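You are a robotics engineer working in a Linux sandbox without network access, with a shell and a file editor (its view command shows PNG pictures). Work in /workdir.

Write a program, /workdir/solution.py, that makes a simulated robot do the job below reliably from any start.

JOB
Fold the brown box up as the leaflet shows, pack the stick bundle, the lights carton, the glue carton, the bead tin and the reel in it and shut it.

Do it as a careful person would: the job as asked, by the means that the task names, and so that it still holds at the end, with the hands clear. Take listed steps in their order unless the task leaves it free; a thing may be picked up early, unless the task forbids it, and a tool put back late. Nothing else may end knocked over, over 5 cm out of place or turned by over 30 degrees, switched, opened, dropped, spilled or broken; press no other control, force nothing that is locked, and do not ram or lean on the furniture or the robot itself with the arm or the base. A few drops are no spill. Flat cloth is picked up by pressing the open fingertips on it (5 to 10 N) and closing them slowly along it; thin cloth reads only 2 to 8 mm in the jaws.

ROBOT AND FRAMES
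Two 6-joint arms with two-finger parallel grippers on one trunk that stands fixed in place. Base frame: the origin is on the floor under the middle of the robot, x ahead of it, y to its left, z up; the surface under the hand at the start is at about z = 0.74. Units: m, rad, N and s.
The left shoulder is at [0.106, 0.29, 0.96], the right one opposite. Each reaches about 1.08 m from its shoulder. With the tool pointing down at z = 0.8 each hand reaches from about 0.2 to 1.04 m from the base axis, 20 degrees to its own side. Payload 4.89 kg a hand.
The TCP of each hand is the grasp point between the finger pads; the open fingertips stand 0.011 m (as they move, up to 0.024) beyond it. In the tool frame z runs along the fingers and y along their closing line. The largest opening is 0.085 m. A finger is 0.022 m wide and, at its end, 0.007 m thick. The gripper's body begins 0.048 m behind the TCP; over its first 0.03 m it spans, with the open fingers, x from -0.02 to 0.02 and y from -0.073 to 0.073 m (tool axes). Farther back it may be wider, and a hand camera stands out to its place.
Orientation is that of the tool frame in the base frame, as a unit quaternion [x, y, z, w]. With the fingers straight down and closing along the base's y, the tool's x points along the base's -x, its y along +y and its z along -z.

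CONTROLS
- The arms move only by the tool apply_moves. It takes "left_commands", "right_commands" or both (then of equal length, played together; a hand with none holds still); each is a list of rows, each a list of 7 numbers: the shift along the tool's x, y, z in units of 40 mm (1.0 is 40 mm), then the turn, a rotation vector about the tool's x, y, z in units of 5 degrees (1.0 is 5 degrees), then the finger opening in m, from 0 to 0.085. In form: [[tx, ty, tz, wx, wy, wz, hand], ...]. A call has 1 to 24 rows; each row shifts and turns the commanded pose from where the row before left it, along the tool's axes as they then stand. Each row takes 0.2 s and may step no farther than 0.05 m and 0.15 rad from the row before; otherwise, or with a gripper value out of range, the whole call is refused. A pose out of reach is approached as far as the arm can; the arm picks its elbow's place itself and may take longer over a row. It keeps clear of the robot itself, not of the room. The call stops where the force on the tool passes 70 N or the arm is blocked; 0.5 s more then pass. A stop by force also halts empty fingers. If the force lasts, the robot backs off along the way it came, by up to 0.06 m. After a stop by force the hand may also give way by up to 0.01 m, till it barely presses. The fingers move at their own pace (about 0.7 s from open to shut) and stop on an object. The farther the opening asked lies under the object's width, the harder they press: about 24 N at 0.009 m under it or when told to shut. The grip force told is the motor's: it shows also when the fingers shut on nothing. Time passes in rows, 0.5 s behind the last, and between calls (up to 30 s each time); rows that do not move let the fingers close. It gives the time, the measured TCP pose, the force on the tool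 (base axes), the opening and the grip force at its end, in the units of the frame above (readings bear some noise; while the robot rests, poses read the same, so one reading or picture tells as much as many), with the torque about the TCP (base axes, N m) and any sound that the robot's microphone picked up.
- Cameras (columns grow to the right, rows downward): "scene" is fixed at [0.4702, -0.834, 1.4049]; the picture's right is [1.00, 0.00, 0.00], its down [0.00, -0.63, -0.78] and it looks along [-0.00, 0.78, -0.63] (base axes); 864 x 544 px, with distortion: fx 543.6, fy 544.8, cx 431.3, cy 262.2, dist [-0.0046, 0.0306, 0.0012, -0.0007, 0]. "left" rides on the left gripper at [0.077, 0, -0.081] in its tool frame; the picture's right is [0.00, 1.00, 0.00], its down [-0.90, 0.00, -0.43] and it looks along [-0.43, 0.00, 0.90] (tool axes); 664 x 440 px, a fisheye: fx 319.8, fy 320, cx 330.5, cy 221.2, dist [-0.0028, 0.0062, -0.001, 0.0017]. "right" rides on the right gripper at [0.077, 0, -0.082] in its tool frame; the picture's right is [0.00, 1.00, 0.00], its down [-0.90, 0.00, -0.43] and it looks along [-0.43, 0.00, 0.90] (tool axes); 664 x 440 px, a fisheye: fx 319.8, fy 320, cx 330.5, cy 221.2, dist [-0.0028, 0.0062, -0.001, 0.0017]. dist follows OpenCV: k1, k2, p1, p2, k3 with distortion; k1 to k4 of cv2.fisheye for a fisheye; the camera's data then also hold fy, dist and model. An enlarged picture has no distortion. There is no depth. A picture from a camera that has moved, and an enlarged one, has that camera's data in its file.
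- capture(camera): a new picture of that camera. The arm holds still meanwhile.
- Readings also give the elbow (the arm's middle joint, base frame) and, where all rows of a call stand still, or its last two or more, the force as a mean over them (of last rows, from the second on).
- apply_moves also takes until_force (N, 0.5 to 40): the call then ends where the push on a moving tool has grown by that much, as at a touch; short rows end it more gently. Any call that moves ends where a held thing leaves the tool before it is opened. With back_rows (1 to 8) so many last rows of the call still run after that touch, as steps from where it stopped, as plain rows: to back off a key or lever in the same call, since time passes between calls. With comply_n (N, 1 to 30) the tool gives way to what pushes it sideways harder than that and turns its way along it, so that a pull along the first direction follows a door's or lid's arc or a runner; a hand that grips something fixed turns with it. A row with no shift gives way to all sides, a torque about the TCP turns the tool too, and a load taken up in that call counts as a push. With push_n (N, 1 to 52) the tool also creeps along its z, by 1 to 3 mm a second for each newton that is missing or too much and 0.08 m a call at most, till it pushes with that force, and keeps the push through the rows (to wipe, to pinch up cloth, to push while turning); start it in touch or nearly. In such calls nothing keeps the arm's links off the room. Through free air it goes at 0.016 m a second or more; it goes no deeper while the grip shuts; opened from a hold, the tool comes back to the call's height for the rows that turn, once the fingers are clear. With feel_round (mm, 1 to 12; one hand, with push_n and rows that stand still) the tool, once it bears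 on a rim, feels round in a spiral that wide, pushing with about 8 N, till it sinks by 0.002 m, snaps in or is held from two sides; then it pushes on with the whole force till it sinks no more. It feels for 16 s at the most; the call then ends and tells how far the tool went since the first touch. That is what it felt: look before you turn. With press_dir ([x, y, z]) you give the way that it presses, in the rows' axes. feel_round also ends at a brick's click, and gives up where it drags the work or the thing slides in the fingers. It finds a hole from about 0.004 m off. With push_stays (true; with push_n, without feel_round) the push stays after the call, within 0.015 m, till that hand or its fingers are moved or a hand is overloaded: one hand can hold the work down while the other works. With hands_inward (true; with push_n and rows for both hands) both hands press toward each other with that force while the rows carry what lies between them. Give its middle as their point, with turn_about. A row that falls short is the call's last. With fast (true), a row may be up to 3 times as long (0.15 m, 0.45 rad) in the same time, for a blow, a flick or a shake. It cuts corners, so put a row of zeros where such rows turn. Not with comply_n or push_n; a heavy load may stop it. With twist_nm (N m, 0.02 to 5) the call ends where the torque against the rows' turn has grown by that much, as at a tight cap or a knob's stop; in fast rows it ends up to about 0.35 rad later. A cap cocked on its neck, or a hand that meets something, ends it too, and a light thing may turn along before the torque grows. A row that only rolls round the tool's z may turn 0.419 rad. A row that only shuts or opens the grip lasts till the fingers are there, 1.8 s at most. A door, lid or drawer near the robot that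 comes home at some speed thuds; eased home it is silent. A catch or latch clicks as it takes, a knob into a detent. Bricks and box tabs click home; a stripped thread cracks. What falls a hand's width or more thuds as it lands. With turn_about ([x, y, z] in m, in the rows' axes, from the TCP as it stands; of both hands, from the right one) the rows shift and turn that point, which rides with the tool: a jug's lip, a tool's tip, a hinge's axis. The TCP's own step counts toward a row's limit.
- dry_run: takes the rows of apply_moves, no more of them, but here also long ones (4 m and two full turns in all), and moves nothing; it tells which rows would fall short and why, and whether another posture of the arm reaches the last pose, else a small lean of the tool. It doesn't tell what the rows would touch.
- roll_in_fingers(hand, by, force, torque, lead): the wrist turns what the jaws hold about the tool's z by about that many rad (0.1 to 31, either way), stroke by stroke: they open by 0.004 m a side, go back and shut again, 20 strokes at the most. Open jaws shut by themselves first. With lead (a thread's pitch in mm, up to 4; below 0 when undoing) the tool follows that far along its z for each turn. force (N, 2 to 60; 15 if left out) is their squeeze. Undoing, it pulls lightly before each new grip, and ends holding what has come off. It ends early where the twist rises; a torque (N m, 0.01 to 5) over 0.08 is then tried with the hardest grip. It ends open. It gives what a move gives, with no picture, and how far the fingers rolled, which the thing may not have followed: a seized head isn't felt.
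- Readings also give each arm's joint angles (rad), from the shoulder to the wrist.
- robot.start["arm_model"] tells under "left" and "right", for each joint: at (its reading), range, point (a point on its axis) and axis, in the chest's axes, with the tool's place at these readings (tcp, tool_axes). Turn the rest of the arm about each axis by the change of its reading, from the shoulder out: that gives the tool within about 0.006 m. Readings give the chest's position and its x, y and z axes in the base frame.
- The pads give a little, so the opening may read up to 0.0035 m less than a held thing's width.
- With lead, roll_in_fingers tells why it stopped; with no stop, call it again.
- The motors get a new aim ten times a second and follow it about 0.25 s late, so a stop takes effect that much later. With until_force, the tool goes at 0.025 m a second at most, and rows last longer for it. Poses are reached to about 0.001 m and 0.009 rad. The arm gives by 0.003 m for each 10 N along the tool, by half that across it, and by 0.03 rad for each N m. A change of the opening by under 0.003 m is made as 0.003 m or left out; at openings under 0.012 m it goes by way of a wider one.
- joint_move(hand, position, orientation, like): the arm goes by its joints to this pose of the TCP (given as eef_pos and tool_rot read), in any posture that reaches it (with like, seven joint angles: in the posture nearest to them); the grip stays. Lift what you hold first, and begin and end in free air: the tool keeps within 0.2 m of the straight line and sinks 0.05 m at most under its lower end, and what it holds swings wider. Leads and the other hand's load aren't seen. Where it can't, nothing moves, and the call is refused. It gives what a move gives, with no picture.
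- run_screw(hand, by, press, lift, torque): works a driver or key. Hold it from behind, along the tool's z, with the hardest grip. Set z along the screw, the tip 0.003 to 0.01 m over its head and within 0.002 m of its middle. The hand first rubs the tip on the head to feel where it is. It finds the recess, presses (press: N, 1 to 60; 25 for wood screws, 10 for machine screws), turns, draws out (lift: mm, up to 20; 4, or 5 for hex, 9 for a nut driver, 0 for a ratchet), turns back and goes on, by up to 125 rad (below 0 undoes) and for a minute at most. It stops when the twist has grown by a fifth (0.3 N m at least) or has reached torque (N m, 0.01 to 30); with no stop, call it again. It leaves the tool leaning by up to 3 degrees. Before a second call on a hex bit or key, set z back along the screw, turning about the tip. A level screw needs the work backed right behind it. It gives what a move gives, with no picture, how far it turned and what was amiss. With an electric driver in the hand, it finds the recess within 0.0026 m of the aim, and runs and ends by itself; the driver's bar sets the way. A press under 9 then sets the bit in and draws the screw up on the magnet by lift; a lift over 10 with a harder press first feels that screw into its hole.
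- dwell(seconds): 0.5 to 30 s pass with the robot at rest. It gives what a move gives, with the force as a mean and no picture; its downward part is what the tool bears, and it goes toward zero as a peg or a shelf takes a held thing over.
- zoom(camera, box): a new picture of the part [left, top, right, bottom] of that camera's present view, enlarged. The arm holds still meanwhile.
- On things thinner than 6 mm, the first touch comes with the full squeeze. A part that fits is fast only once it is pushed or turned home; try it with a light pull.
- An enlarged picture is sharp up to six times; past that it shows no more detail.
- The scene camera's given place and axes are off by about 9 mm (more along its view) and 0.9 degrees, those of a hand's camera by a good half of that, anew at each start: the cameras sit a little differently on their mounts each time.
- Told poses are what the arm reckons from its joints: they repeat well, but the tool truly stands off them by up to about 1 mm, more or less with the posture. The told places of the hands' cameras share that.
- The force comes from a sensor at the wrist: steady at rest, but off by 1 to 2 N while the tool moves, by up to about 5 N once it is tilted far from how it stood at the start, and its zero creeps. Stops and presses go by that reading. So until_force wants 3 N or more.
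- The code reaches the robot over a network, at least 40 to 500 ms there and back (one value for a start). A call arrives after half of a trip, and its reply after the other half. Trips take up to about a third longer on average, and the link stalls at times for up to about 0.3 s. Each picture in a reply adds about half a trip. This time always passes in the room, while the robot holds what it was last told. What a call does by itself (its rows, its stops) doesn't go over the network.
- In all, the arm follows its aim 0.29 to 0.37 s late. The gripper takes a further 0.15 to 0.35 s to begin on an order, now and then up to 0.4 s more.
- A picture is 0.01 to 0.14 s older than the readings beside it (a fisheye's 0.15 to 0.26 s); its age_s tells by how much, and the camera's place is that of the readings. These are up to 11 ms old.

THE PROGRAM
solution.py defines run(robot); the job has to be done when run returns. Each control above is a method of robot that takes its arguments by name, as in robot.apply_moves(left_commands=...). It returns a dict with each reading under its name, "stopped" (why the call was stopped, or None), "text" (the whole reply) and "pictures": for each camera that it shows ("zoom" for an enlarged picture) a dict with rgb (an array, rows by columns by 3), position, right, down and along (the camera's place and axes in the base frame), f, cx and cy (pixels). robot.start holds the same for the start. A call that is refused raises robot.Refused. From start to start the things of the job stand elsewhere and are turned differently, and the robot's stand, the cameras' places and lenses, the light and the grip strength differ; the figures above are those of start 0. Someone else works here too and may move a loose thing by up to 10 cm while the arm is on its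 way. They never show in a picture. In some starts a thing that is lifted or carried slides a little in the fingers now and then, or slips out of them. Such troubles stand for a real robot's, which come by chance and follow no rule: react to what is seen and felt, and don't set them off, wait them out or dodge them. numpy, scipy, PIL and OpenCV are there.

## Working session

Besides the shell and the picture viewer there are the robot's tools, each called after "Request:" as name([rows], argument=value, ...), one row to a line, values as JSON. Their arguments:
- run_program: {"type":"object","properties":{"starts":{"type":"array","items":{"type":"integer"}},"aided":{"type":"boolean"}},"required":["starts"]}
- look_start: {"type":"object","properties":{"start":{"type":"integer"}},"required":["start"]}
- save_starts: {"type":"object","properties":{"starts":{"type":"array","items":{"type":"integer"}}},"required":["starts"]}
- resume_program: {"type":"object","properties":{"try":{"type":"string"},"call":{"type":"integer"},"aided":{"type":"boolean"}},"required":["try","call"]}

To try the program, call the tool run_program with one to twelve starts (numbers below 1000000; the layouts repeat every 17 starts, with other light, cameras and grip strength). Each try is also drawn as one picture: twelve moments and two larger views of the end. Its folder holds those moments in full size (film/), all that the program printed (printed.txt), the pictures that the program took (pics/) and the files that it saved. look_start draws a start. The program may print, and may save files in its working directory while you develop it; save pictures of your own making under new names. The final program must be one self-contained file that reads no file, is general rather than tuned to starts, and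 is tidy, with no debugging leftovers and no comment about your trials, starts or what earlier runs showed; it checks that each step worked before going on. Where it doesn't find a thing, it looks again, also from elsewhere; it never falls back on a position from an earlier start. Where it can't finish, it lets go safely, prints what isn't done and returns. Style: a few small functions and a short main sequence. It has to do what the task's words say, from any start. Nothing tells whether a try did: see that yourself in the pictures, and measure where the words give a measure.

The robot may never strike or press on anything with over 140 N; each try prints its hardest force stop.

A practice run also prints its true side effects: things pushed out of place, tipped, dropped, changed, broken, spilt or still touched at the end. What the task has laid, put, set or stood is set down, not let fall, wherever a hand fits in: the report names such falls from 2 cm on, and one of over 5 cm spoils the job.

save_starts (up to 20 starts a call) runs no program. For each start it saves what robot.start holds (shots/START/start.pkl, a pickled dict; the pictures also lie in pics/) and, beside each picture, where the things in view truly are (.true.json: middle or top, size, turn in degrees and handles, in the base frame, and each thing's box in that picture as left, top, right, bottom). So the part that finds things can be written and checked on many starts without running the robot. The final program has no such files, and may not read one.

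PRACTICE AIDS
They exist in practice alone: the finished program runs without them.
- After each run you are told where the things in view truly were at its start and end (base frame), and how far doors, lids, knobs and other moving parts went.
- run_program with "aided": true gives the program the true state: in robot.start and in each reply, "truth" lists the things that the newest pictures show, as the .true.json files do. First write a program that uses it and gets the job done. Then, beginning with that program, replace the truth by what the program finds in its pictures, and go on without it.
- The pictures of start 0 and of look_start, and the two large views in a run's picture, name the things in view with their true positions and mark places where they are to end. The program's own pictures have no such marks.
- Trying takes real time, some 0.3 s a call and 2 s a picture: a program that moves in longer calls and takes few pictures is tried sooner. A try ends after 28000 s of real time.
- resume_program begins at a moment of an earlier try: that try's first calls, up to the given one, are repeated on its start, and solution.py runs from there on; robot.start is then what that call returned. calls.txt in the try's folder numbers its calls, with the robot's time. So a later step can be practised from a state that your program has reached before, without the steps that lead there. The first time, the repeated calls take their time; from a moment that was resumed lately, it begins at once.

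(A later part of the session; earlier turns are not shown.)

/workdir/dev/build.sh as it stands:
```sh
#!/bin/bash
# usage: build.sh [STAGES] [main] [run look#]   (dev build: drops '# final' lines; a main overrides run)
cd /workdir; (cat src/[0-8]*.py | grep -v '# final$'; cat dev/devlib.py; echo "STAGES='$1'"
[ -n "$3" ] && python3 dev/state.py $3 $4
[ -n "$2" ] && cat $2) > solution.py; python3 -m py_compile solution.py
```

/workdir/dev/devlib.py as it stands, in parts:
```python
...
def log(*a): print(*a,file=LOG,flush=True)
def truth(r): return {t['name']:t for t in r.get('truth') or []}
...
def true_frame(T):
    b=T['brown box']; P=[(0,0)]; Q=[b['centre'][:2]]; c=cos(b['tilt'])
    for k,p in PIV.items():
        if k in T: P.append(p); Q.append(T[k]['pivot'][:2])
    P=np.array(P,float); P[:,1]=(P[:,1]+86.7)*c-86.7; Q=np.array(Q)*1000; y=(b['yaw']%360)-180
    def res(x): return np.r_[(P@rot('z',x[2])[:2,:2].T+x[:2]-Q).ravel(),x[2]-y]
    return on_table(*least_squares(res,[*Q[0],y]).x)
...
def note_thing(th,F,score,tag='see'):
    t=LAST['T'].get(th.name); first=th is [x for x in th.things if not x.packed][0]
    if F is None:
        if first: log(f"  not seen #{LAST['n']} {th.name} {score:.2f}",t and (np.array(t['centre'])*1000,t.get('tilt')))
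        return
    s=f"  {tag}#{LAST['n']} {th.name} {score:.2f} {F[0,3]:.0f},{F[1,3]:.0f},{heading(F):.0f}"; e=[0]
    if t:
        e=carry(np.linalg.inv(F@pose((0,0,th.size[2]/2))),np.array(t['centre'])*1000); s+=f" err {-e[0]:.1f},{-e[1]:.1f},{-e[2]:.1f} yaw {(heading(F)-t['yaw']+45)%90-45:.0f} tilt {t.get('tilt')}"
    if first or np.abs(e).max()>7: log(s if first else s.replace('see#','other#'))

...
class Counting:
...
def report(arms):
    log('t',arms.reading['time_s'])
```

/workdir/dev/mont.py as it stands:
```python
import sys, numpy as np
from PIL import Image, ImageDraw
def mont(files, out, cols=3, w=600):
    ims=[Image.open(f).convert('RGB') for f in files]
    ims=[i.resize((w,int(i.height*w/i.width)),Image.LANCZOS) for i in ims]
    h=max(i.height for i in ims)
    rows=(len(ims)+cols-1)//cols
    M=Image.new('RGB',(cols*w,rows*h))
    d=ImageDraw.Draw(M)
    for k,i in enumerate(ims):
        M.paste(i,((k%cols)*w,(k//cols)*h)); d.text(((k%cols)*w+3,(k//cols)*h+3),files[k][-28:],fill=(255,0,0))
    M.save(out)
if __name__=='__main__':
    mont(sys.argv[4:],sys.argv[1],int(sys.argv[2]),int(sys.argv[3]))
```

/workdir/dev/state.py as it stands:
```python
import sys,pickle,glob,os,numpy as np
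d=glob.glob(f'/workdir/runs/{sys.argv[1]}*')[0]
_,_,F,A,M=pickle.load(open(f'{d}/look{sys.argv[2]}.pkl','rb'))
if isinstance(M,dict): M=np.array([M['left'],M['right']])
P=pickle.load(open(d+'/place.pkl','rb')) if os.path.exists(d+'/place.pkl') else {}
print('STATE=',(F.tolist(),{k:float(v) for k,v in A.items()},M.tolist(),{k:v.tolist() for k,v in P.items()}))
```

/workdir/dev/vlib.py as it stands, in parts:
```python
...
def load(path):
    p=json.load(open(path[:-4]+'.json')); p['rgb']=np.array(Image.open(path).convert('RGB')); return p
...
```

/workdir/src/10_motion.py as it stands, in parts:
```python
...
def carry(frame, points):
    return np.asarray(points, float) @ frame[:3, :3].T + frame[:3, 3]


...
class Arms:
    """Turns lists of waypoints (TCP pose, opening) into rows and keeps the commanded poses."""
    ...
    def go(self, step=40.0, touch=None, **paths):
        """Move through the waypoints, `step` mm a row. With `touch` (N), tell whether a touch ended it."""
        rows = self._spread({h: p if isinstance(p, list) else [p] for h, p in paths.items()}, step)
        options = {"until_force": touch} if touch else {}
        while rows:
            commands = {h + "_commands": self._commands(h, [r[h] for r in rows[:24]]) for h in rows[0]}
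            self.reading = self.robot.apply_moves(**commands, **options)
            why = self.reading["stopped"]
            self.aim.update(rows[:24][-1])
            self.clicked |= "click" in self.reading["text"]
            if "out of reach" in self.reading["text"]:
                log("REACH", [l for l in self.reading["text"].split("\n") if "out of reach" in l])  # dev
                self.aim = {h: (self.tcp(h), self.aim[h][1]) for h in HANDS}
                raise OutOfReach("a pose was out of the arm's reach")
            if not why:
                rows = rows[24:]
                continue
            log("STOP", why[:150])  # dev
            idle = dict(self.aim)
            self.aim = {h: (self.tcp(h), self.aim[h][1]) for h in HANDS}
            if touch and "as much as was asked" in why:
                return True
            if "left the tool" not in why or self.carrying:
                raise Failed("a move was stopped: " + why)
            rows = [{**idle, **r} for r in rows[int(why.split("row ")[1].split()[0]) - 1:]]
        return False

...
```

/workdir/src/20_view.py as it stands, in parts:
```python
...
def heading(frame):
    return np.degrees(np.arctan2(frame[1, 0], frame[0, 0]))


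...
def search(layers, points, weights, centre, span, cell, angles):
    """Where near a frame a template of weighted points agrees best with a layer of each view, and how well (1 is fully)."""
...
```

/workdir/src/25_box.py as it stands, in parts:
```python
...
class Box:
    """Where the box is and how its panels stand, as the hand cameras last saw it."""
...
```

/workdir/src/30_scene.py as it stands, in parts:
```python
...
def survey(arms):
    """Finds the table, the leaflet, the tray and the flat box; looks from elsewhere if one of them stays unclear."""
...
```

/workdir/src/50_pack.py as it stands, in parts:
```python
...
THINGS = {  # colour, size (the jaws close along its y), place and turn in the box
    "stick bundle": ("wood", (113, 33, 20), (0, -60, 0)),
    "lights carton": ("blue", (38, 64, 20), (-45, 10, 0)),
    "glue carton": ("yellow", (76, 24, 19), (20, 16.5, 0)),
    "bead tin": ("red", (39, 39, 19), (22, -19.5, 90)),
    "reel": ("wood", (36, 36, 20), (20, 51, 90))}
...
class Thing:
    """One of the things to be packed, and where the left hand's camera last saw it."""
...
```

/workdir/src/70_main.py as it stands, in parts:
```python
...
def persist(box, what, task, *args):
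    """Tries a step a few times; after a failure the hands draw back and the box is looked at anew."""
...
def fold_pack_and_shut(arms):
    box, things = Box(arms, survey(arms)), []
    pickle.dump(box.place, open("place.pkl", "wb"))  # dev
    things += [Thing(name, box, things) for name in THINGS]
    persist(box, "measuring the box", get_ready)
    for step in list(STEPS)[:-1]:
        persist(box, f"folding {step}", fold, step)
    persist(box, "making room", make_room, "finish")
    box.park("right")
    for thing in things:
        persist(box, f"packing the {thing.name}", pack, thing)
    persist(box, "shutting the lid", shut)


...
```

```bash
cd /workdir && cat > dev/x5.py <<'EOF'
def run(robot):
    robot=Counting(robot); arms=Arms(robot)
    try:
        box,things=Box(arms,survey(arms)),[]; pickle.dump(box.place,open('place.pkl','wb'))
        things+=[Thing(n,box,things) for n in THINGS]
        persist(box,'measuring the box',get_ready); arms.travel_height=970
        for t in things: persist(box,f'packing the {t.name}',pack,t)
    except Failed as why: log('END',why)
    T=truth(robot.capture(camera='left')); B=true_frame(T)
    for n in THINGS:
        if n in T: log('final',n,carry(np.linalg.inv(B),np.array(T[n]['centre'])*1000)[:2]-THINGS[n][2][:2],round((T[n]['yaw']-heading(B)+45)%90-45))
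    report(arms)
EOF
cat > dev/lg.sh <<'EOF'
#!/bin/bash
# usage: lg.sh run  -- condensed logs
for d in /workdir/runs/$1*; do echo "## $(basename $d)"; python3 - $d/log.txt <<'PY'
import sys,re
L=open(sys.argv[1]).read().split('\n'); worst=[0,0,0]; step=''
for l in L:
    if l.startswith('=='): step=re.sub(r' [\d.]+ call ',' c',l[3:]); continue
    m=re.search(r'look#\d+. n=(\d+) .* err (\S+),(\S+),(\S+)',l)
    bad=any(k in l for k in ('FAILED','END','REACH','room','not seen','nudge','other#')) or l.startswith('t ') or ('STOP' in l and 'as much as' not in l and not ('front' in step and 'left the tool' in l))
    if m and 'measuring' not in step:
        e=[abs(float(x)) for x in m.groups()[1:]]; worst=[max(a,b) for a,b in zip(worst,e)]
        bad|= e[0]>3 or e[1]>3 or e[2]>1.2 or int(m.group(1))<60 or any(abs(int(a)-int(b))>7 for a,b in re.findall(r':(-?\d+)/(-?\d+)',l))
    m=re.search(r'(?:see|at|held)#.* err (\S+),(\S+),(\S+)',l)
    if m: bad|= max(abs(float(x)) for x in m.groups())>5
    m=re.search(r'^final .*\[(.*)\] (\S+)',l)
    if m: bad|= max(abs(float(x)) for x in m.group(1).split())>3.5
    if bad: print(f'[{step}]' if step else '',l.strip()[:150])
print('worst',worst)
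PY
done
EOF
dev/build.sh "" dev/x5.py && echo built
```

```text
built
```

Request:
run_program(starts=[3,101,102,104], aided=true)

```text
start 3: the program ran to its end; ended at 360 s after 184 calls; force stops 0; side effects: none; picture: runs/048_start3/film.png
truly, at the start (base frame, m): brown box middle [0.384, -0.048, 0.741], turned -150.0 degrees; stick bundle middle [0.342, 0.316, 0.754], turned 65.0 degrees; brown box inside top [0.385, -0.05, 0.743], turned -150.0 degrees; lights carton middle [0.407, 0.285, 0.754], turned 65.0 degrees; glue carton middle [0.467, 0.256, 0.753], turned 65.0 degrees; bead tin middle [0.509, 0.19, 0.753], turned 65.0 degrees; reel middle [0.545, 0.265, 0.754], turned 65.0 degrees; green picking tray middle [0.432, 0.273, 0.745], turned 65.0 degrees; brown box leaflet middle [0.752, -0.021, 0.873], turned -94.0 degrees; brown box left back ear middle [0.533, -0.092, 0.741], turned to 0.0 degrees (shut 90.0, open 0.0); brown box left side middle [0.477, 0.005, 0.741], turned to -0.0 degrees (shut 90.0, open 0.0); brown box left lid wing middle [0.579, -0.193, 0.741], turned to 0.0 degrees (shut 90.0, open 0.0); brown box back wall middle [0.44, -0.146, 0.741], turned to -0.0 degrees (shut 90.0, open 0.0); brown box left front ear middle [0.421, 0.103, 0.741], turned to -0.0 degrees (shut 90.0, open 0.0); brown box lid middle [0.493, -0.238, 0.741], turned to 0.0 degrees (shut 90.0, open 0.0); brown box front wall middle [0.328, 0.049, 0.741], turned to -0.0 degrees (shut 90.0, open 0.0)
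truly, at the end (base frame, m): brown box middle [0.384, -0.048, 0.741], turned -150.0 degrees; stick bundle middle [0.412, -0.1, 0.753], turned 30.0 degrees; brown box inside top [0.385, -0.05, 0.743], turned -150.0 degrees; lights carton middle [0.342, -0.06, 0.753], turned -60.0 degrees; glue carton middle [0.392, -0.023, 0.752], turned 30.0 degrees; bead tin middle [0.413, -0.051, 0.752], turned 35.0 degrees; reel middle [0.376, 0.008, 0.753], turned 4.0 degrees; brown box front wall middle [0.329, 0.049, 0.742], turned to 0.0 degrees (shut 90.0, open 0.0); brown box wall top middle [0.314, 0.074, 0.742], turned to -0.0 degrees (shut 90.0, open 0.0); brown box left side middle [0.477, 0.005, 0.742], turned to 0.0 degrees (shut 90.0, open 0.0); brown box left front ear middle [0.421, 0.103, 0.742], turned to 0.0 degrees (shut 90.0, open 0.0); brown box inner wall middle [0.3, 0.099, 0.742], turned to -0.0 degrees (shut 90.0, open 0.0); brown box right side middle [0.291, -0.101, 0.742], turned to 0.0 degrees (shut 90.0, open 0.0); brown box right front ear middle [0.236, -0.004, 0.742], turned to 0.0 degrees (shut 90.0, open 0.0); brown box back wall middle [0.44, -0.146, 0.742], turned to 0.0 degrees (shut 90.0, open 0.0); brown box left back ear middle [0.533, -0.092, 0.742], turned to 0.0 degrees (shut 90.0, open 0.0)
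truly, parts that move: brown box left back ear turns from 90 (shut) to 0 (open) degrees: 0 at the start, 0 to 0 on the way, 0 at the end; brown box left side turns from 90 (shut) to 0 (open) degrees: -0 at the start, -0 to -0 on the way, 0 at the end; brown box left lid wing turns from 90 (shut) to 0 (open) degrees: 0 at the start, 0 to 0 on the way, -0 at the end; brown box back wall turns from 90 (shut) to 0 (open) degrees: -0 at the start, -0 to -0 on the way, 0 at the end; brown box left front ear turns from 90 (shut) to 0 (open) degrees: -0 at the start, -0 to -0 on the way, 0 at the end; brown box lid turns from 90 (shut) to 0 (open) degrees: 0 at the start, 0 to 0 on the way, -0 at the end; brown box front wall turns from 90 (shut) to 0 (open) degrees: -0 at the start, -0 to -0 on the way, 0 at the end; brown box lid flap turns from 90 (shut) to 0 (open) degrees: 0 at the start, 0 to 0 on the way, 0 at the end
solution.py:1028: RuntimeWarning: Mean of empty slice.
  note_thing(self, seen, (inside == 1).mean(), "at")  # dev
  ret = ret.dtype.type(ret / rcount)

start 101: the program ran to its end; ended at 264 s after 159 calls; force stops 0; side effects: none; picture: runs/048_start101/film.png
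truly, at the start (base frame, m): brown box middle [0.402, -0.059, 0.741], turned 160.0 degrees; stick bundle middle [0.598, 0.368, 0.754], turned -7.0 degrees; brown box inside top [0.401, -0.06, 0.743], turned 160.0 degrees; lights carton middle [0.59, 0.296, 0.754], turned -7.0 degrees; glue carton middle [0.582, 0.231, 0.753], turned -7.0 degrees; bead tin middle [0.533, 0.169, 0.753], turned -7.0 degrees; reel middle [0.616, 0.159, 0.754], turned -7.0 degrees; brown box leaflet middle [0.707, -0.134, 0.873], turned -81.0 degrees; brown box left side middle [0.502, -0.096, 0.741], turned to -0.0 degrees (shut 90.0, open 0.0); brown box left front ear middle [0.541, 0.01, 0.741], turned to -0.0 degrees (shut 90.0, open 0.0); brown box front wall middle [0.441, 0.047, 0.741], turned to -0.0 degrees (shut 90.0, open 0.0); brown box wall top middle [0.451, 0.074, 0.741], turned to -0.0 degrees (shut 90.0, open 0.0); brown box left back ear middle [0.463, -0.201, 0.741], turned to 0.0 degrees (shut 90.0, open 0.0); brown box inner wall middle [0.461, 0.1, 0.741], turned to -0.0 degrees (shut 90.0, open 0.0); brown box back wall middle [0.363, -0.164, 0.741], turned to -0.0 degrees (shut 90.0, open 0.0); green picking tray middle [0.587, 0.268, 0.745], turned -7.0 degrees
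truly, at the end (base frame, m): brown box middle [0.402, -0.059, 0.741], turned 160.0 degrees; stick bundle middle [0.381, -0.113, 0.753], turned -21.0 degrees; brown box inside top [0.401, -0.06, 0.743], turned 160.0 degrees; lights carton middle [0.36, -0.031, 0.753], turned -111.0 degrees; glue carton middle [0.426, -0.049, 0.752], turned -20.0 degrees; bead tin middle [0.416, -0.082, 0.752], turned -87.0 degrees; reel middle [0.439, -0.016, 0.753], turned -87.0 degrees; brown box front wall middle [0.441, 0.047, 0.742], turned to 0.0 degrees (shut 90.0, open 0.0); brown box wall top middle [0.451, 0.074, 0.742], turned to -0.0 degrees (shut 90.0, open 0.0); brown box left side middle [0.502, -0.096, 0.742], turned to 0.0 degrees (shut 90.0, open 0.0); brown box left front ear middle [0.541, 0.009, 0.742], turned to 0.0 degrees (shut 90.0, open 0.0); brown box inner wall middle [0.461, 0.1, 0.742], turned to -0.0 degrees (shut 90.0, open 0.0); brown box right side middle [0.301, -0.021, 0.742], turned to 0.0 degrees (shut 90.0, open 0.0); brown box right front ear middle [0.341, 0.084, 0.742], turned to 0.0 degrees (shut 90.0, open 0.0); brown box back wall middle [0.363, -0.164, 0.742], turned to 0.0 degrees (shut 90.0, open 0.0); brown box left back ear middle [0.463, -0.201, 0.742], turned to 0.0 degrees (shut 90.0, open 0.0)
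truly, parts that move: brown box left side turns from 90 (shut) to 0 (open) degrees: -0 at the start, -0 to -0 on the way, 0 at the end; brown box left front ear turns from 90 (shut) to 0 (open) degrees: -0 at the start, -0 to -0 on the way, 0 at the end; brown box front wall turns from 90 (shut) to 0 (open) degrees: -0 at the start, -0 to -0 on the way, 0 at the end; brown box wall top turns from 90 (shut) to 0 (open) degrees: -0 at the start, -0 to -0 on the way, -0 at the end; brown box left back ear turns from 90 (shut) to 0 (open) degrees: 0 at the start, 0 to 0 on the way, 0 at the end; brown box inner wall turns from 90 (shut) to 0 (open) degrees: -0 at the start, -0 to -0 on the way, -0 at the end; brown box back wall turns from 90 (shut) to 0 (open) degrees: -0 at the start, -0 to -0 on the way, 0 at the end; brown box lid flap turns from 90 (shut) to 0 (open) degrees: 0 at the start, 0 to 0 on the way, 0 at the end

start 102: the program ran to its end; ended at 298 s after 182 calls; force stops 0; side effects: none; picture: runs/048_start102/film.png
truly, at the start (base frame, m): brown box middle [0.443, -0.121, 0.741], turned 157.0 degrees; stick bundle middle [0.672, 0.264, 0.754], turned -102.0 degrees; brown box inside top [0.443, -0.123, 0.743], turned 157.0 degrees; lights carton middle [0.602, 0.279, 0.754], turned -102.0 degrees; glue carton middle [0.537, 0.292, 0.753], turned -102.0 degrees; bead tin middle [0.48, 0.347, 0.753], turned -102.0 degrees; reel middle [0.463, 0.265, 0.754], turned -102.0 degrees; brown box left front ear middle [0.586, -0.06, 0.741], turned to -0.0 degrees (shut 90.0, open 0.0); brown box left side middle [0.542, -0.163, 0.741], turned to -0.0 degrees (shut 90.0, open 0.0); brown box front wall middle [0.487,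 -0.018, 0.741], turned to -0.0 degrees (shut 90.0, open 0.0); brown box wall top middle [0.498, 0.009, 0.741], turned to -0.0 degrees (shut 90.0, open 0.0); brown box leaflet middle [0.786, -0.112, 0.873], turned -75.0 degrees; brown box inner wall middle [0.51, 0.035, 0.741], turned to -0.0 degrees (shut 90.0, open 0.0); brown box left back ear middle [0.498, -0.266, 0.741], turned to 0.0 degrees (shut 90.0, open 0.0); brown box right front ear middle [0.389, 0.024, 0.741], turned to -0.0 degrees (shut 90.0, open 0.0); brown box right side middle [0.345, -0.08, 0.741], turned to -0.0 degrees (shut 90.0, open 0.0)
truly, at the end (base frame, m): brown box middle [0.444, -0.122, 0.741], turned 157.0 degrees; stick bundle middle [0.419, -0.175, 0.753], turned 157.0 degrees; brown box inside top [0.443, -0.123, 0.743], turned 157.0 degrees; lights carton middle [0.404, -0.093, 0.753], turned -113.0 degrees; glue carton middle [0.466, -0.111, 0.752], turned 157.0 degrees; bead tin middle [0.456, -0.146, 0.752], turned 145.0 degrees; reel middle [0.483, -0.079, 0.753], turned 146.0 degrees; brown box front wall middle [0.488, -0.018, 0.742], turned to 0.0 degrees (shut 90.0, open 0.0); brown box wall top middle [0.499, 0.008, 0.742], turned to -0.0 degrees (shut 90.0, open 0.0); brown box left side middle [0.542, -0.164, 0.742], turned to 0.0 degrees (shut 90.0, open 0.0); brown box left front ear middle [0.586, -0.06, 0.742], turned to 0.0 degrees (shut 90.0, open 0.0); brown box inner wall middle [0.51, 0.034, 0.742], turned to -0.0 degrees (shut 90.0, open 0.0); brown box right side middle [0.345, -0.08, 0.742], turned to 0.0 degrees (shut 90.0, open 0.0); brown box right front ear middle [0.389, 0.024, 0.742], turned to 0.0 degrees (shut 90.0, open 0.0); brown box back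 wall middle [0.4, -0.225, 0.742], turned to 0.0 degrees (shut 90.0, open 0.0); brown box left back ear middle [0.498, -0.266, 0.742], turned to 0.0 degrees (shut 90.0, open 0.0)
truly, parts that move: brown box left front ear turns from 90 (shut) to 0 (open) degrees: -0 at the start, -0 to -0 on the way, 0 at the end; brown box left side turns from 90 (shut) to 0 (open) degrees: -0 at the start, -0 to -0 on the way, 0 at the end; brown box front wall turns from 90 (shut) to 0 (open) degrees: -0 at the start, -0 to -0 on the way, 0 at the end; brown box wall top turns from 90 (shut) to 0 (open) degrees: -0 at the start, -0 to -0 on the way, -0 at the end; brown box inner wall turns from 90 (shut) to 0 (open) degrees: -0 at the start, -0 to -0 on the way, -0 at the end; brown box left back ear turns from 90 (shut) to 0 (open) degrees: 0 at the start, 0 to 0 on the way, 0 at the end; brown box right front ear turns from 90 (shut) to 0 (open) degrees: -0 at the start, -0 to -0 on the way, 0 at the end; brown box right side turns from 90 (shut) to 0 (open) degrees: -0 at the start, -0 to -0 on the way, 0 at the end
solution.py:1028: RuntimeWarning: Mean of empty slice.
  note_thing(self, seen, (inside == 1).mean(), "at")  # dev
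  ret = ret.dtype.type(ret / rcount)

start 104: the program ran to its end; ended at 51 s after 31 calls; force stops 0; side effects: none; picture: runs/048_start104/film.png
truly, at the start (base frame, m): brown box middle [0.466, -0.19, 0.741], turned 164.0 degrees; stick bundle middle [0.431, 0.213, 0.754], turned 69.0 degrees; brown box inside top [0.465, -0.191, 0.743], turned 164.0 degrees; lights carton middle [0.498, 0.187, 0.754], turned 69.0 degrees; glue carton middle [0.559, 0.163, 0.753], turned 69.0 degrees; bead tin middle [0.606, 0.1, 0.753], turned 69.0 degrees; reel middle [0.637, 0.178, 0.754], turned 69.0 degrees; green picking tray middle [0.524, 0.177, 0.745], turned 69.0 degrees; brown box left front ear middle [0.6, -0.111, 0.741], turned to -0.0 degrees (shut 90.0, open 0.0); brown box leaflet middle [0.776, -0.243, 0.873], turned -98.0 degrees; brown box left side middle [0.569, -0.219, 0.741], turned to -0.0 degrees (shut 90.0, open 0.0); brown box front wall middle [0.497, -0.082, 0.741], turned to -0.0 degrees (shut 90.0, open 0.0); brown box wall top middle [0.505, -0.054, 0.741], turned to -0.0 degrees (shut 90.0, open 0.0); brown box inner wall middle [0.513, -0.027, 0.741], turned to -0.0 degrees (shut 90.0, open 0.0); brown box left back ear middle [0.538, -0.327, 0.741], turned to 0.0 degrees (shut 90.0, open 0.0); brown box right front ear middle [0.394, -0.052, 0.741], turned to -0.0 degrees (shut 90.0, open 0.0)
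truly, at the end (base frame, m): brown box middle [0.466, -0.19, 0.741], turned 164.0 degrees; stick bundle middle [0.431, 0.213, 0.754], turned 69.0 degrees; brown box inside top [0.465, -0.191, 0.743], turned 164.0 degrees; lights carton middle [0.498, 0.187, 0.754], turned 69.0 degrees; glue carton middle [0.559, 0.163, 0.753], turned 69.0 degrees; bead tin middle [0.606, 0.1, 0.753], turned 69.0 degrees; reel middle [0.637, 0.178, 0.754], turned 69.0 degrees
truly, parts that move: brown box left front ear turns from 90 (shut) to 0 (open) degrees: -0 at the start, -0 to -0 on the way, -0 at the end; brown box left side turns from 90 (shut) to 0 (open) degrees: -0 at the start, -0 to -0 on the way, -0 at the end; brown box front wall turns from 90 (shut) to 0 (open) degrees: -0 at the start, -0 to -0 on the way, -0 at the end; brown box wall top turns from 90 (shut) to 0 (open) degrees: -0 at the start, -0 to -0 on the way, -0 at the end; brown box inner wall turns from 90 (shut) to 0 (open) degrees: -0 at the start, -0 to -0 on the way, -0 at the end; brown box left back ear turns from 90 (shut) to 0 (open) degrees: 0 at the start, 0 to 0 on the way, 0 at the end; brown box right front ear turns from 90 (shut) to 0 (open) degrees: -0 at the start, -0 to -0 on the way, -0 at the end
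```

```bash
cd /workdir && cat runs/048_start104/log.txt; cat runs/048_start3/log.txt; cat runs/048_start102/log.txt;  dev/lg.sh 048_start101
```

```text
{'table': (array([ 648., -234.]), np.float64(0.0), 0.64), 'leaflet': (array([ 684., -230.]), np.float64(-9.0), 0.76), 'tray': (array([525., 193.]), np.float64(66.5), 0.24), 'box': (array([ 466., -186.]), np.float64(-16.5), 0.76)}
{'table': (array([ 648., -234.]), np.float64(0.0), 0.64), 'leaflet': (array([ 687., -234.]), np.float64(-9.0), 0.74), 'tray': (array([528., 192.]), np.float64(68.0), 0.27), 'box': (array([ 469., -187.]), np.float64(-16.5), 0.74)}
{'table': (array([ 648., -222.]), np.float64(-0.5), 0.64), 'leaflet': (array([ 684., -230.]), np.float64(-9.0), 0.72), 'tray': (array([528., 192.]), np.float64(68.0), 0.24), 'box': (array([ 466., -186.]), np.float64(-16.5), 0.72)}
END could not find the tray
final stick bundle [-144.7  437.7] -5
final lights carton [-28.2 361.2] -5
final glue carton [-27.9 348.5] -5
final bead tin [ 32.6 336.9] -5
final reel [ 42.9 349.9] -5
t 46.5
{'table': (array([ 653., -127.]), np.float64(-0.5), 0.6), 'leaflet': (array([666., -15.]), np.float64(-5.0), 0.82), 'tray': (array([435., 281.]), np.float64(64.5), 0.45), 'box': (array([390., -51.]), np.float64(29.5), 0.71)}
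== measuring the box 13.5 call 10
  look#5r n=81 398,-56,28.5 err 8.0,-14.0,-1.3 
  look#13r n=161 384,-47,29.9 err 0.6,0.9,0.1 
mount [-0.1  0.2  1.3  0.1  0.3  0.1  6.1 -4.   6.5  0.4  0.   0. ]
== packing the stick bundle 96.5 call 49
  see#15 stick bundle 0.96 342,317,65 err 1.1,0.3,-1.0 yaw -0 tilt 0
  see#16 stick bundle 0.99 342,317,64 err 0.7,-0.1,-1.0 yaw -1 tilt 0
  at#17 stick bundle 0.98 343,317,64 err 1.6,0.0,-1.0 yaw -1 tilt 0
  grip | l tip=[0.7 0.2 4.6] F=[0.1 0.  1. ] w=33.3 
  held#18 stick bundle 0.00 342,317,64 err 1.3,0.4,-0.9 yaw 0 tilt 0
  look#19r n=205 384,-47,29.8 err 0.7,0.8,0.0 
STOP stopped in row 2 (left hand): the force on the tool changed by as much as was asked; the commanded pose now lies on the row's line, as far along as th
  set | l tip=[-0.8  0.5  3.7] F=[-0.5  0.2  1. ] w=33.3 
== packing the lights carton 141.0 call 71
  see#21 lights carton 0.74 408,287,-26 err 0.2,2.0,-1.0 yaw -1 tilt 0
  see#22 lights carton 0.85 408,285,-25 err 1.0,0.9,-1.0 yaw 0 tilt 0
  at#23 lights carton 0.83 409,285,-24 err 1.4,0.9,-1.0 yaw 1 tilt 0
  grip | l tip=[-0.   0.1  5.3] F=[-0.4  0.1 -0.3] w=64.0 
  held#24 lights carton 0.00 410,286,-25 err 2.8,1.0,-1.1 yaw 0 tilt 0
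  look#25r n=218 384,-47,29.9 err 0.7,0.8,0.1 
STOP stopped in row 2 (left hand): the force on the tool changed by as much as was asked; the commanded pose now lies on the row's line, as far along as th
  set | l tip=[ 1.7 -0.4  4.3] F=[-0.3  0.2  0.9] w=64.0 
== packing the glue carton 186.2 call 93
  see#27 glue carton 0.86 468,257,65 err 1.7,-0.5,-0.5 yaw -0 tilt 0
  see#28 glue carton 0.88 468,259,65 err 2.7,0.6,-0.5 yaw -0 tilt 0
  at#29 glue carton nan 572,335,60 err 140.5,-137.0,-0.5 yaw 5 tilt 0
FAILED the glue carton was no longer where it had been seen
== packing the glue carton 212.3 call 107
  look#30r n=234 384,-47,29.9 err 0.5,1.0,0.0 
  see#32 glue carton 0.90 383,282,55 err 0.9,0.4,-0.5 yaw -0 tilt 0
  see#33 glue carton 0.88 384,283,55 err 2.6,0.4,-0.5 yaw -0 tilt 0
  at#34 glue carton 0.99 384,283,55 err 1.9,0.4,-0.5 yaw 0 tilt 0
  grip | l tip=[ 0.2 -0.1  5.1] F=[-0.   0.4  0. ] w=24.0 
  held#35 glue carton 0.00 384,282,55 err 1.5,0.3,-0.8 yaw -0 tilt 0
  look#36r n=212 385,-47,29.8 err 1.0,0.8,-0.1 
STOP stopped in row 2 (left hand): the force on the tool changed by as much as was asked; the commanded pose now lies on the row's line, as far along as th
  set | l tip=[ 1.2 -0.1  4.3] F=[-0.4  0.3  0.3] w=24.0 
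== packing the bead tin 275.2 call 139
  see#38 bead tin 0.74 510,190,0 err 1.3,-0.1,-0.5 yaw 25 tilt 0
  see#39 bead tin 0.76 511,190,0 err 1.8,-0.3,-0.5 yaw 25 tilt 0
  at#40 bead tin 0.96 511,189,0 err 2.3,-0.6,-0.5 yaw 25 tilt 0
  grip | l tip=[ 0.1 -0.1  4.6] F=[-0.1  0.3 -0.1] w=38.7 
  held#41 bead tin 0.00 512,190,-30 err 1.6,1.2,-2.0 yaw -5 tilt 0
  look#42r n=201 385,-47,29.8 err 1.0,0.8,-0.1 
STOP stopped in row 2 (left hand): the force on the tool changed by as much as was asked; the commanded pose now lies on the row's line, as far along as th
  set | l tip=[-0.5 -0.1  3.5] F=[0.4 0.5 0.5] w=38.7 
== packing the reel 317.4 call 161
  see#44 reel 0.97 546,266,0 err 0.7,1.3,-1.0 yaw 25 tilt 0
  see#45 reel 1.00 547,266,0 err 2.0,1.2,-1.0 yaw 25 tilt 0
  at#46 reel 1.00 548,266,0 err 2.6,1.3,-1.0 yaw 25 tilt 0
  grip | l tip=[ 0.  -0.6  5.5] F=[-0.3  0.1 -0.8] w=35.5 
  held#47 reel 0.00 547,267,0 err 1.5,0.6,0.1 yaw 26 tilt 0
  look#48r n=201 385,-47,29.8 err 1.0,0.9,-0.1 
STOP stopped in row 2 (left hand): the force on the tool changed by as much as was asked; the commanded pose now lies on the row's line, as far along as th
  set | l tip=[-1.1 -0.2  4.4] F=[0.4 0.1 0. ] w=35.5 
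final stick bundle [-1.7  1.2] 0
final lights carton [2.5 0.8] 0
final glue carton [-0.7  1.5] 0
final bead tin [1.6 2.7] 5
final reel [0.9 1.8] -26
t 359.7
{'table': (array([695., -66.]), np.float64(-0.5), 0.7), 'leaflet': (array([ 693., -137.]), np.float64(15.0), 0.81), 'tray': (array([578., 286.]), np.float64(76.5), 0.59), 'box': (array([ 440., -118.]), np.float64(-23.0), 0.66)}
== measuring the box 10.6 call 10
  look#5r n=67 439,-126,-24.0 err -1.8,-6.0,-1.1 
  look#13r n=121 443,-120,-22.9 err -0.3,1.4,-0.1 
mount [-5.4  4.6  2.2 -0.2 -0.1 -0.1  3.   2.9 -6.   0.1  0.1 -0.3]
== packing the stick bundle 79.7 call 48
  see#15 stick bundle 0.88 673,266,78 err 1.8,-0.2,-1.0 yaw 0 tilt 0
  see#16 stick bundle 1.00 672,266,78 err 1.9,0.7,-1.0 yaw 0 tilt 0
  at#17 stick bundle 1.00 672,266,78 err 1.8,0.7,-1.0 yaw 0 tilt 0
  grip | l tip=[0.1 0.2 4.9] F=[ 0.  -0.1  0.5] w=33.3 
  held#18 stick bundle 0.00 671,266,79 err 2.1,0.8,-0.5 yaw -0 tilt 0
  look#19r n=121 443,-120,-22.8 err -0.5,1.5,0.0 
STOP stopped in row 2 (left hand): the force on the tool changed by as much as was asked; the commanded pose now lies on the row's line, as far along as th
  set | l tip=[ 0.7 -0.3  4.2] F=[ 0.8 -0.1  0.3] w=33.3 
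== packing the lights carton 116.3 call 70
  see#21 lights carton 0.96 602,280,-12 err 0.1,1.4,-1.0 yaw 0 tilt 0
  see#22 lights carton 0.70 603,280,-11 err 0.9,1.4,-1.0 yaw 1 tilt 0
  at#23 lights carton 0.77 604,280,-10 err 1.6,1.5,-1.0 yaw 2 tilt 0
  grip | l tip=[ 0.4 -0.5  5.1] F=[0.2 0.5 2.5] w=64.0 
  held#24 lights carton 0.00 603,281,-11 err 2.2,1.2,-1.2 yaw -0 tilt 0
  look#25r n=153 444,-120,-22.8 err -0.4,1.9,-0.0 
STOP stopped in row 2 (left hand): the force on the tool changed by as much as was asked; the commanded pose now lies on the row's line, as far along as th
  set | l tip=[-1.3 -0.4  4.2] F=[ 0.8 -0.   1.1] w=64.0 
== packing the glue carton 152.8 call 92
  see#27 glue carton 0.93 537,294,79 err 1.9,0.4,-0.5 yaw 1 tilt 0
  see#28 glue carton 0.96 537,296,78 err 3.8,0.8,-0.5 yaw 0 tilt 0
  at#29 glue carton 1.00 537,295,78 err 2.8,1.0,-0.5 yaw 0 tilt 0
  grip | l tip=[ 0.1 -0.3  4.7] F=[-0.3 -0.7  0.7] w=23.9 
  held#30 glue carton 0.00 536,295,77 err 3.2,0.4,-1.0 yaw -1 tilt 0
  look#31r n=136 444,-120,-22.9 err -0.4,1.8,-0.1 
STOP stopped in row 2 (left hand): the force on the tool changed by as much as was asked; the commanded pose now lies on the row's line, as far along as th
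  set | l tip=[0.9 0.1 3.9] F=[ 0.4 -0.1  0.5] w=23.9 
== packing the bead tin 189.6 call 114
  see#33 bead tin 0.74 480,349,0 err -0.2,2.4,-0.5 yaw 12 tilt 0
  see#34 bead tin 0.62 481,349,0 err 1.0,1.8,-0.5 yaw 12 tilt 0
  at#35 bead tin nan 566,446,0 err 34.7,161.8,-0.5 yaw 12 tilt 0
FAILED the bead tin was no longer where it had been seen
== packing the bead tin 207.4 call 127
  look#36r n=204 444,-121,-23.0 err -0.6,1.1,0.0 
  see#38 bead tin 0.80 531,285,0 err 0.5,1.5,-0.5 yaw 12 tilt 0
  see#39 bead tin 0.67 532,286,0 err 1.4,2.0,-0.5 yaw 12 tilt 0
  at#40 bead tin 0.96 533,286,0 err 2.4,1.6,-0.5 yaw 12 tilt 0
  grip | l tip=[ 0.3 -0.6  4.6] F=[ 0.  -0.1  0.2] w=38.4 
  held#41 bead tin 0.00 532,287,0 err 1.3,2.0,-0.9 yaw 11 tilt 0
  look#42r n=136 443,-120,-22.9 err -1.2,1.6,0.1 
STOP stopped in row 2 (left hand): the force on the tool changed by as much as was asked; the commanded pose now lies on the row's line, as far along as th
  set | l tip=[-0.2  0.4  3.9] F=[-0.1 -0.3  0.4] w=38.4 
== packing the reel 259.1 call 159
  see#44 reel 0.96 463,267,0 err -0.2,1.5,-1.0 yaw 12 tilt 0
  see#45 reel 0.96 465,266,0 err 1.5,1.1,-1.0 yaw 12 tilt 0
  at#46 reel 1.00 466,266,0 err 3.1,1.2,-1.0 yaw 12 tilt 0
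  grip | l tip=[ 0.2 -0.9  5. ] F=[0.1 0.  0.3] w=34.8 
  held#47 reel 0.00 465,266,-0 err 1.7,1.5,-0.4 yaw 11 tilt 0
  look#48r n=163 443,-120,-22.9 err -1.2,1.8,0.1 
STOP stopped in row 2 (left hand): the force on the tool changed by as much as was asked; the commanded pose now lies on the row's line, as far along as th
  set | l tip=[ 0.4 -0.5  4.1] F=[-0.3 -0.5  0.5] w=34.8 
final stick bundle [-2.1  1.3] 0
final lights carton [-2.9  1. ] 0
final glue carton [-3.8  2.1] 0
final bead tin [-1.3  2. ] -12
final reel [-0.6  3.7] -11
t 297.6
## 048_start101
[packing the lights carton c70] other#22 reel 0.56 518,463,82 err 288.1,137.8,-1.0 yaw -1 tilt 0
[packing the reel c136] final lights carton [-3.6  1.3] -1
[packing the reel c136] t 264.1
worst [0.1, 1.0, 0.2]
```

```bash
cd /workdir && ls runs/048_start104/pics/*.png | head -20; python3 dev/mont.py dev/m.png 2 600 $(ls runs/048_start104/pics/*.png | grep -v /000_ | head -4); cat dev/data.py; cat dev/vlib.py
```

```text
runs/048_start104/pics/000_left.png
runs/048_start104/pics/000_right.png
runs/048_start104/pics/000_scene.png
runs/048_start104/pics/003_left.png
runs/048_start104/pics/006_right.png
runs/048_start104/pics/010_left.png
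runs/048_start104/pics/012_right.png
runs/048_start104/pics/016_left.png
runs/048_start104/pics/018_right.png
runs/048_start104/pics/022_left.png
runs/048_start104/pics/024_right.png
runs/048_start104/pics/028_left.png
runs/048_start104/pics/030_right.png
runs/048_start104/pics/034_left.png
runs/048_start104/pics/036_right.png
runs/048_start104/pics/037_left.png
exec(open('/workdir/dev/vlib.py').read())
import os
SIZES={'stick bundle':(113,33,20),'lights carton':(64,38,20),'glue carton':(76,24,19),'bead tin':(39,39,19),'reel':(36,36,20)}
def tframe(t,h): return pose(np.array(t['centre'])*1000-(0,0,h/2),rot('z',t['yaw']))
def dataset(runs=('042','043')):
    for s in range(37):
        for f in glob.glob(f'/workdir/shots/{s}/pics/*left.png')+glob.glob(f'/workdir/shots/{s}/*left.png'):
            j=json.load(open(f[:-4]+'.true.json')); j=j if isinstance(j,list) else j.get('things',j)
            yield f,{t['name']:t for t in j},np.zeros((2,6))
    for r in runs:
        for d in sorted(glob.glob(f'/workdir/runs/{r}_*')):
            T=pickle.load(open(d+'/truths.pkl','rb')); P=[p for p in sorted(glob.glob(d+'/pics/*.png'),key=lambda p:int(os.path.basename(p).split('_')[0])) if '/000_' not in p]
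            L=sorted(glob.glob(d+'/look*.pkl'),key=os.path.getmtime); L=sorted(L,key=lambda p:int(p.split('look')[-1][:-4]))
            M=pickle.load(open(L[-1],'rb'))[4]
            for k,(f,t) in enumerate(zip(P,T)):
                if k>40 and 'left' in f: yield f,t,M
import sys,glob,json,pickle,numpy as np,cv2
from PIL import Image
def log(*a): print(*a)
def show(*a,**k): pass
def peek(*a,**k): pass
for f in sorted(glob.glob('/workdir/src/[0-8]*.py')): exec(compile(open(f).read(),f,'exec'))
np.set_printoptions(suppress=True,precision=2,linewidth=200)
def load(path):
    p=json.load(open(path[:-4]+'.json')); p['rgb']=np.array(Image.open(path).convert('RGB')); return p
def pics(d): return sorted(glob.glob(f'/workdir/runs/{d}/pics/*.png'))
def save(im,name='/workdir/dev/m.png'): Image.fromarray(np.clip(im,0,255).astype(np.uint8)).save(name)
def grid(ims,cols):
    ims=list(ims)+[np.zeros_like(ims[0])]*(-len(ims)%cols)
    return np.vstack([np.hstack(ims[k:k+cols]) for k in range(0,len(ims),cols)])
```

View /workdir/dev/m.png

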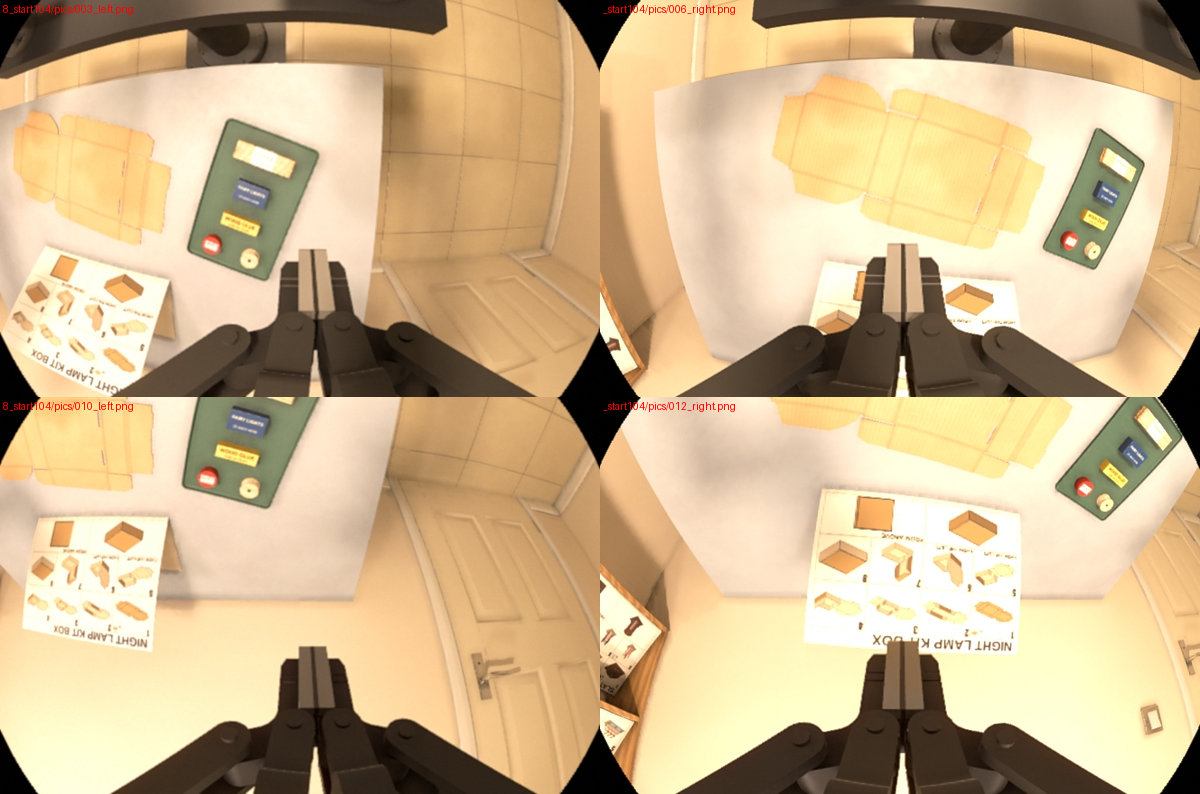

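Request:
save_starts(starts=[100,101,102,103,104,105,106,107,108,109,110,111,112,113,114,115,116,117,118,119])

```text
shots/100: start.pkl, pics/000_scene.true.json, pics/000_right.true.json, pics/000_left.true.json
shots/101: start.pkl, pics/000_scene.true.json, pics/000_right.true.json, pics/000_left.true.json
shots/102: start.pkl, pics/000_scene.true.json, pics/000_right.true.json, pics/000_left.true.json
shots/103: start.pkl, pics/000_scene.true.json, pics/000_right.true.json, pics/000_left.true.json
shots/104: start.pkl, pics/000_scene.true.json, pics/000_right.true.json, pics/000_left.true.json
shots/105: start.pkl, pics/000_scene.true.json, pics/000_right.true.json, pics/000_left.true.json
shots/106: start.pkl, pics/000_scene.true.json, pics/000_right.true.json, pics/000_left.true.json
shots/107: start.pkl, pics/000_scene.true.json, pics/000_right.true.json, pics/000_left.true.json
shots/108: start.pkl, pics/000_scene.true.json, pics/000_right.true.json, pics/000_left.true.json
shots/109: start.pkl, pics/000_scene.true.json, pics/000_right.true.json, pics/000_left.true.json
shots/110: start.pkl, pics/000_scene.true.json, pics/000_right.true.json, pics/000_left.true.json
shots/111: start.pkl, pics/000_scene.true.json, pics/000_right.true.json, pics/000_left.true.json
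shots/112: start.pkl, pics/000_scene.true.json, pics/000_right.true.json, pics/000_left.true.json
shots/113: start.pkl, pics/000_scene.true.json, pics/000_right.true.json, pics/000_left.true.json
shots/114: start.pkl, pics/000_scene.true.json, pics/000_right.true.json, pics/000_left.true.json
shots/115: start.pkl, pics/000_scene.true.json, pics/000_right.true.json, pics/000_left.true.json
shots/116: start.pkl, pics/000_scene.true.json, pics/000_right.true.json, pics/000_left.true.json
shots/117: start.pkl, pics/000_scene.true.json, pics/000_right.true.json, pics/000_left.true.json
shots/118: start.pkl, pics/000_scene.true.json, pics/000_right.true.json, pics/000_left.true.json
shots/119: start.pkl, pics/000_scene.true.json, pics/000_right.true.json, pics/000_left.true.json
```

Request:
save_starts(starts=[120,121,122,123,124,125,126,127,128,129,130,131,132,133,134,135,136,137,138,139])

```text
shots/120: start.pkl, pics/000_scene.true.json, pics/000_right.true.json, pics/000_left.true.json
shots/121: start.pkl, pics/000_scene.true.json, pics/000_right.true.json, pics/000_left.true.json
shots/122: start.pkl, pics/000_scene.true.json, pics/000_right.true.json, pics/000_left.true.json
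shots/123: start.pkl, pics/000_scene.true.json, pics/000_right.true.json, pics/000_left.true.json
shots/124: start.pkl, pics/000_scene.true.json, pics/000_right.true.json, pics/000_left.true.json
shots/125: start.pkl, pics/000_scene.true.json, pics/000_right.true.json, pics/000_left.true.json
shots/126: start.pkl, pics/000_scene.true.json, pics/000_right.true.json, pics/000_left.true.json
shots/127: start.pkl, pics/000_scene.true.json, pics/000_right.true.json, pics/000_left.true.json
shots/128: start.pkl, pics/000_scene.true.json, pics/000_right.true.json, pics/000_left.true.json
shots/129: start.pkl, pics/000_scene.true.json, pics/000_right.true.json, pics/000_left.true.json
shots/130: start.pkl, pics/000_scene.true.json, pics/000_right.true.json, pics/000_left.true.json
shots/131: start.pkl, pics/000_scene.true.json, pics/000_right.true.json, pics/000_left.true.json
shots/132: start.pkl, pics/000_scene.true.json, pics/000_right.true.json, pics/000_left.true.json
shots/133: start.pkl, pics/000_scene.true.json, pics/000_right.true.json, pics/000_left.true.json
shots/134: start.pkl, pics/000_scene.true.json, pics/000_right.true.json, pics/000_left.true.json
shots/135: start.pkl, pics/000_scene.true.json, pics/000_right.true.json, pics/000_left.true.json
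shots/136: start.pkl, pics/000_scene.true.json, pics/000_right.true.json, pics/000_left.true.json
shots/137: start.pkl, pics/000_scene.true.json, pics/000_right.true.json, pics/000_left.true.json
shots/138: start.pkl, pics/000_scene.true.json, pics/000_right.true.json, pics/000_left.true.json
shots/139: start.pkl, pics/000_scene.true.json, pics/000_right.true.json, pics/000_left.true.json
```

```bash
cd /workdir && ls shots/100 shots/100/* | head -30; python3 -c "
import json,glob
f=glob.glob('shots/100/**/*left.true.json',recursive=True)[0]; j=json.load(open(f)); print(type(j)); print(json.dumps(j)[:1500])"; cat dev/t20.py
```

```text
shots/100/start.pkl

shots/100:
pics
start.pkl

shots/100/pics:
000_left.json
000_left.png
000_left.true.json
000_right.json
000_right.png
000_right.true.json
000_scene.json
000_scene.png
000_scene.true.json
<class 'dict'>
{"time_s": 0.0, "things": [{"name": "brown box", "centre": [0.567, -0.274, 0.741], "size": [0.163, 0.173, 0.003], "yaw": -173.0, "tilt": 0, "foot_top_z": [0.74, 0.743], "box": [-20, 68, 74, 195]}, {"name": "stick bundle", "centre": [0.64, 0.289, 0.754], "size": [0.113, 0.033, 0.02], "yaw": 1.0, "tilt": 0, "foot_top_z": [0.744, 0.764], "box": [322, 116, 352, 208]}, {"name": "brown box inside", "top": [0.568, -0.276, 0.743], "size": [0.136, 0.136], "yaw": -173.0}, {"name": "lights carton", "centre": [0.641, 0.217, 0.754], "size": [0.064, 0.038, 0.02], "yaw": 1.0, "tilt": 0, "foot_top_z": [0.744, 0.764], "box": [259, 138, 296, 192]}, {"name": "glue carton", "centre": [0.641, 0.151, 0.753], "size": [0.076, 0.024, 0.019], "yaw": 1.0, "tilt": 0, "foot_top_z": [0.744, 0.763], "box": [212, 134, 244, 197]}, {"name": "bead tin", "centre": [0.6, 0.083, 0.753], "size": [0.039, 0.039, 0.019], "yaw": 1.0, "tilt": 0, "foot_top_z": [0.744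, 0.763], "box": [160, 120, 195, 155]}, {"name": "reel", "centre": [0.684, 0.084, 0.754], "size": [0.036, 0.036, 0.02], "yaw": 1.0, "tilt": 0, "foot_top_z": [0.744, 0.764], "box": [172, 184, 202, 213]}, {"name": "brown box front wall", "centre": [0.553, -0.163, 0.741], "moves": "turns", "axis": [0.99, 0.13, 0.0], "pivot": [0.557, -0.188, 0.741], "now": -0.0, "shut_open": [90.0, 0.0], "box": [21, 57, 95, 179]}, {"name": "brown box wall top", "centre": [0.55, -0.134, 0.741], "moves": "turns", "axis": [0.99, 0.13, 0.0], "pivot": [0.55, -0.138, 0.741], "now": -0
exec(open('/workdir/dev/data.py').read())
import types
def note_thing(th,F,score,tag=''): th.score=score
S={n:[] for n in THINGS}; cache={}
for f,T,M in dataset():
    if 'green picking tray' not in T: continue
    V=View(load(f),'left',M); A=types.SimpleNamespace(); 
    if 'shots' in f:
        l=pickle.load(open('/workdir/dev/layouts2.pkl','rb'))[int(f.split('/')[3])%17]; l['leaflet']=l['leaf']; box=Box(A,l)
    else:
        d=os.path.dirname(os.path.dirname(f)); box=Box(A,pickle.load(open(d+'/place.pkl','rb')))
        L=sorted(glob.glob(d+'/look*.pkl'),key=lambda p:int(p.split('look')[-1][:-4])); _,_,box.frame,box.angles,_=pickle.load(open(L[-4],'rb'))
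    if V.told[2,3]<950: continue
    things=[]; things+=[Thing(n,box,things) for n in THINGS]; c=pose((0,0,3))@box.place['tray']
    for th in things:
        th.refine=lambda l,fr: fr; th.sight([V],c); t=T.get(th.name)
        on=t is not None and np.linalg.norm(np.array(t['centre'][:2])*1000-c[:2,3])<170 and t['centre'][2]<0.76
        if t is not None and not on: 
            if np.linalg.norm(np.array(t['centre'][:2])*1000-c[:2,3])<330: th.frame=tframe(t,20)@pose(rotation=rot('z',90*(th.name[0]=='l'))); continue
        e=np.linalg.norm(th.frame[:2,3]-np.array(t['centre'][:2])*1000) if t and th.frame is not None else -1
        S[th.name].append((on,round(float(th.score),2),round(e),f[9:].replace('pics/','')))
for n,v in S.items():
    on=sorted(x[1:] for x in v if x[0]); off=sorted((x[1:] for x in v if not x[0]),reverse=True)
    print(n,len(on),np.percentile([x[0] for x in on],[0,5,25,50]),on[:4],'WRONG',[x for x in on if x[1]>14],'off',off[:2])
F=[]
for n,v in S.items(): F+=[x[3] for x in sorted(v,key=lambda x:x[1]) if x[0]][:3]
F=list(dict.fromkeys(F))[:9]; print(F)
save(cv2.resize(grid([load('/workdir/'+f.replace('/000','/pics/000') if 'shots' in f else '/workdir/'+os.path.dirname(f)+'/pics/'+os.path.basename(f))['rgb'] for f in F],3),None,fx=0.7,fy=0.7,interpolation=cv2.INTER_AREA))
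```

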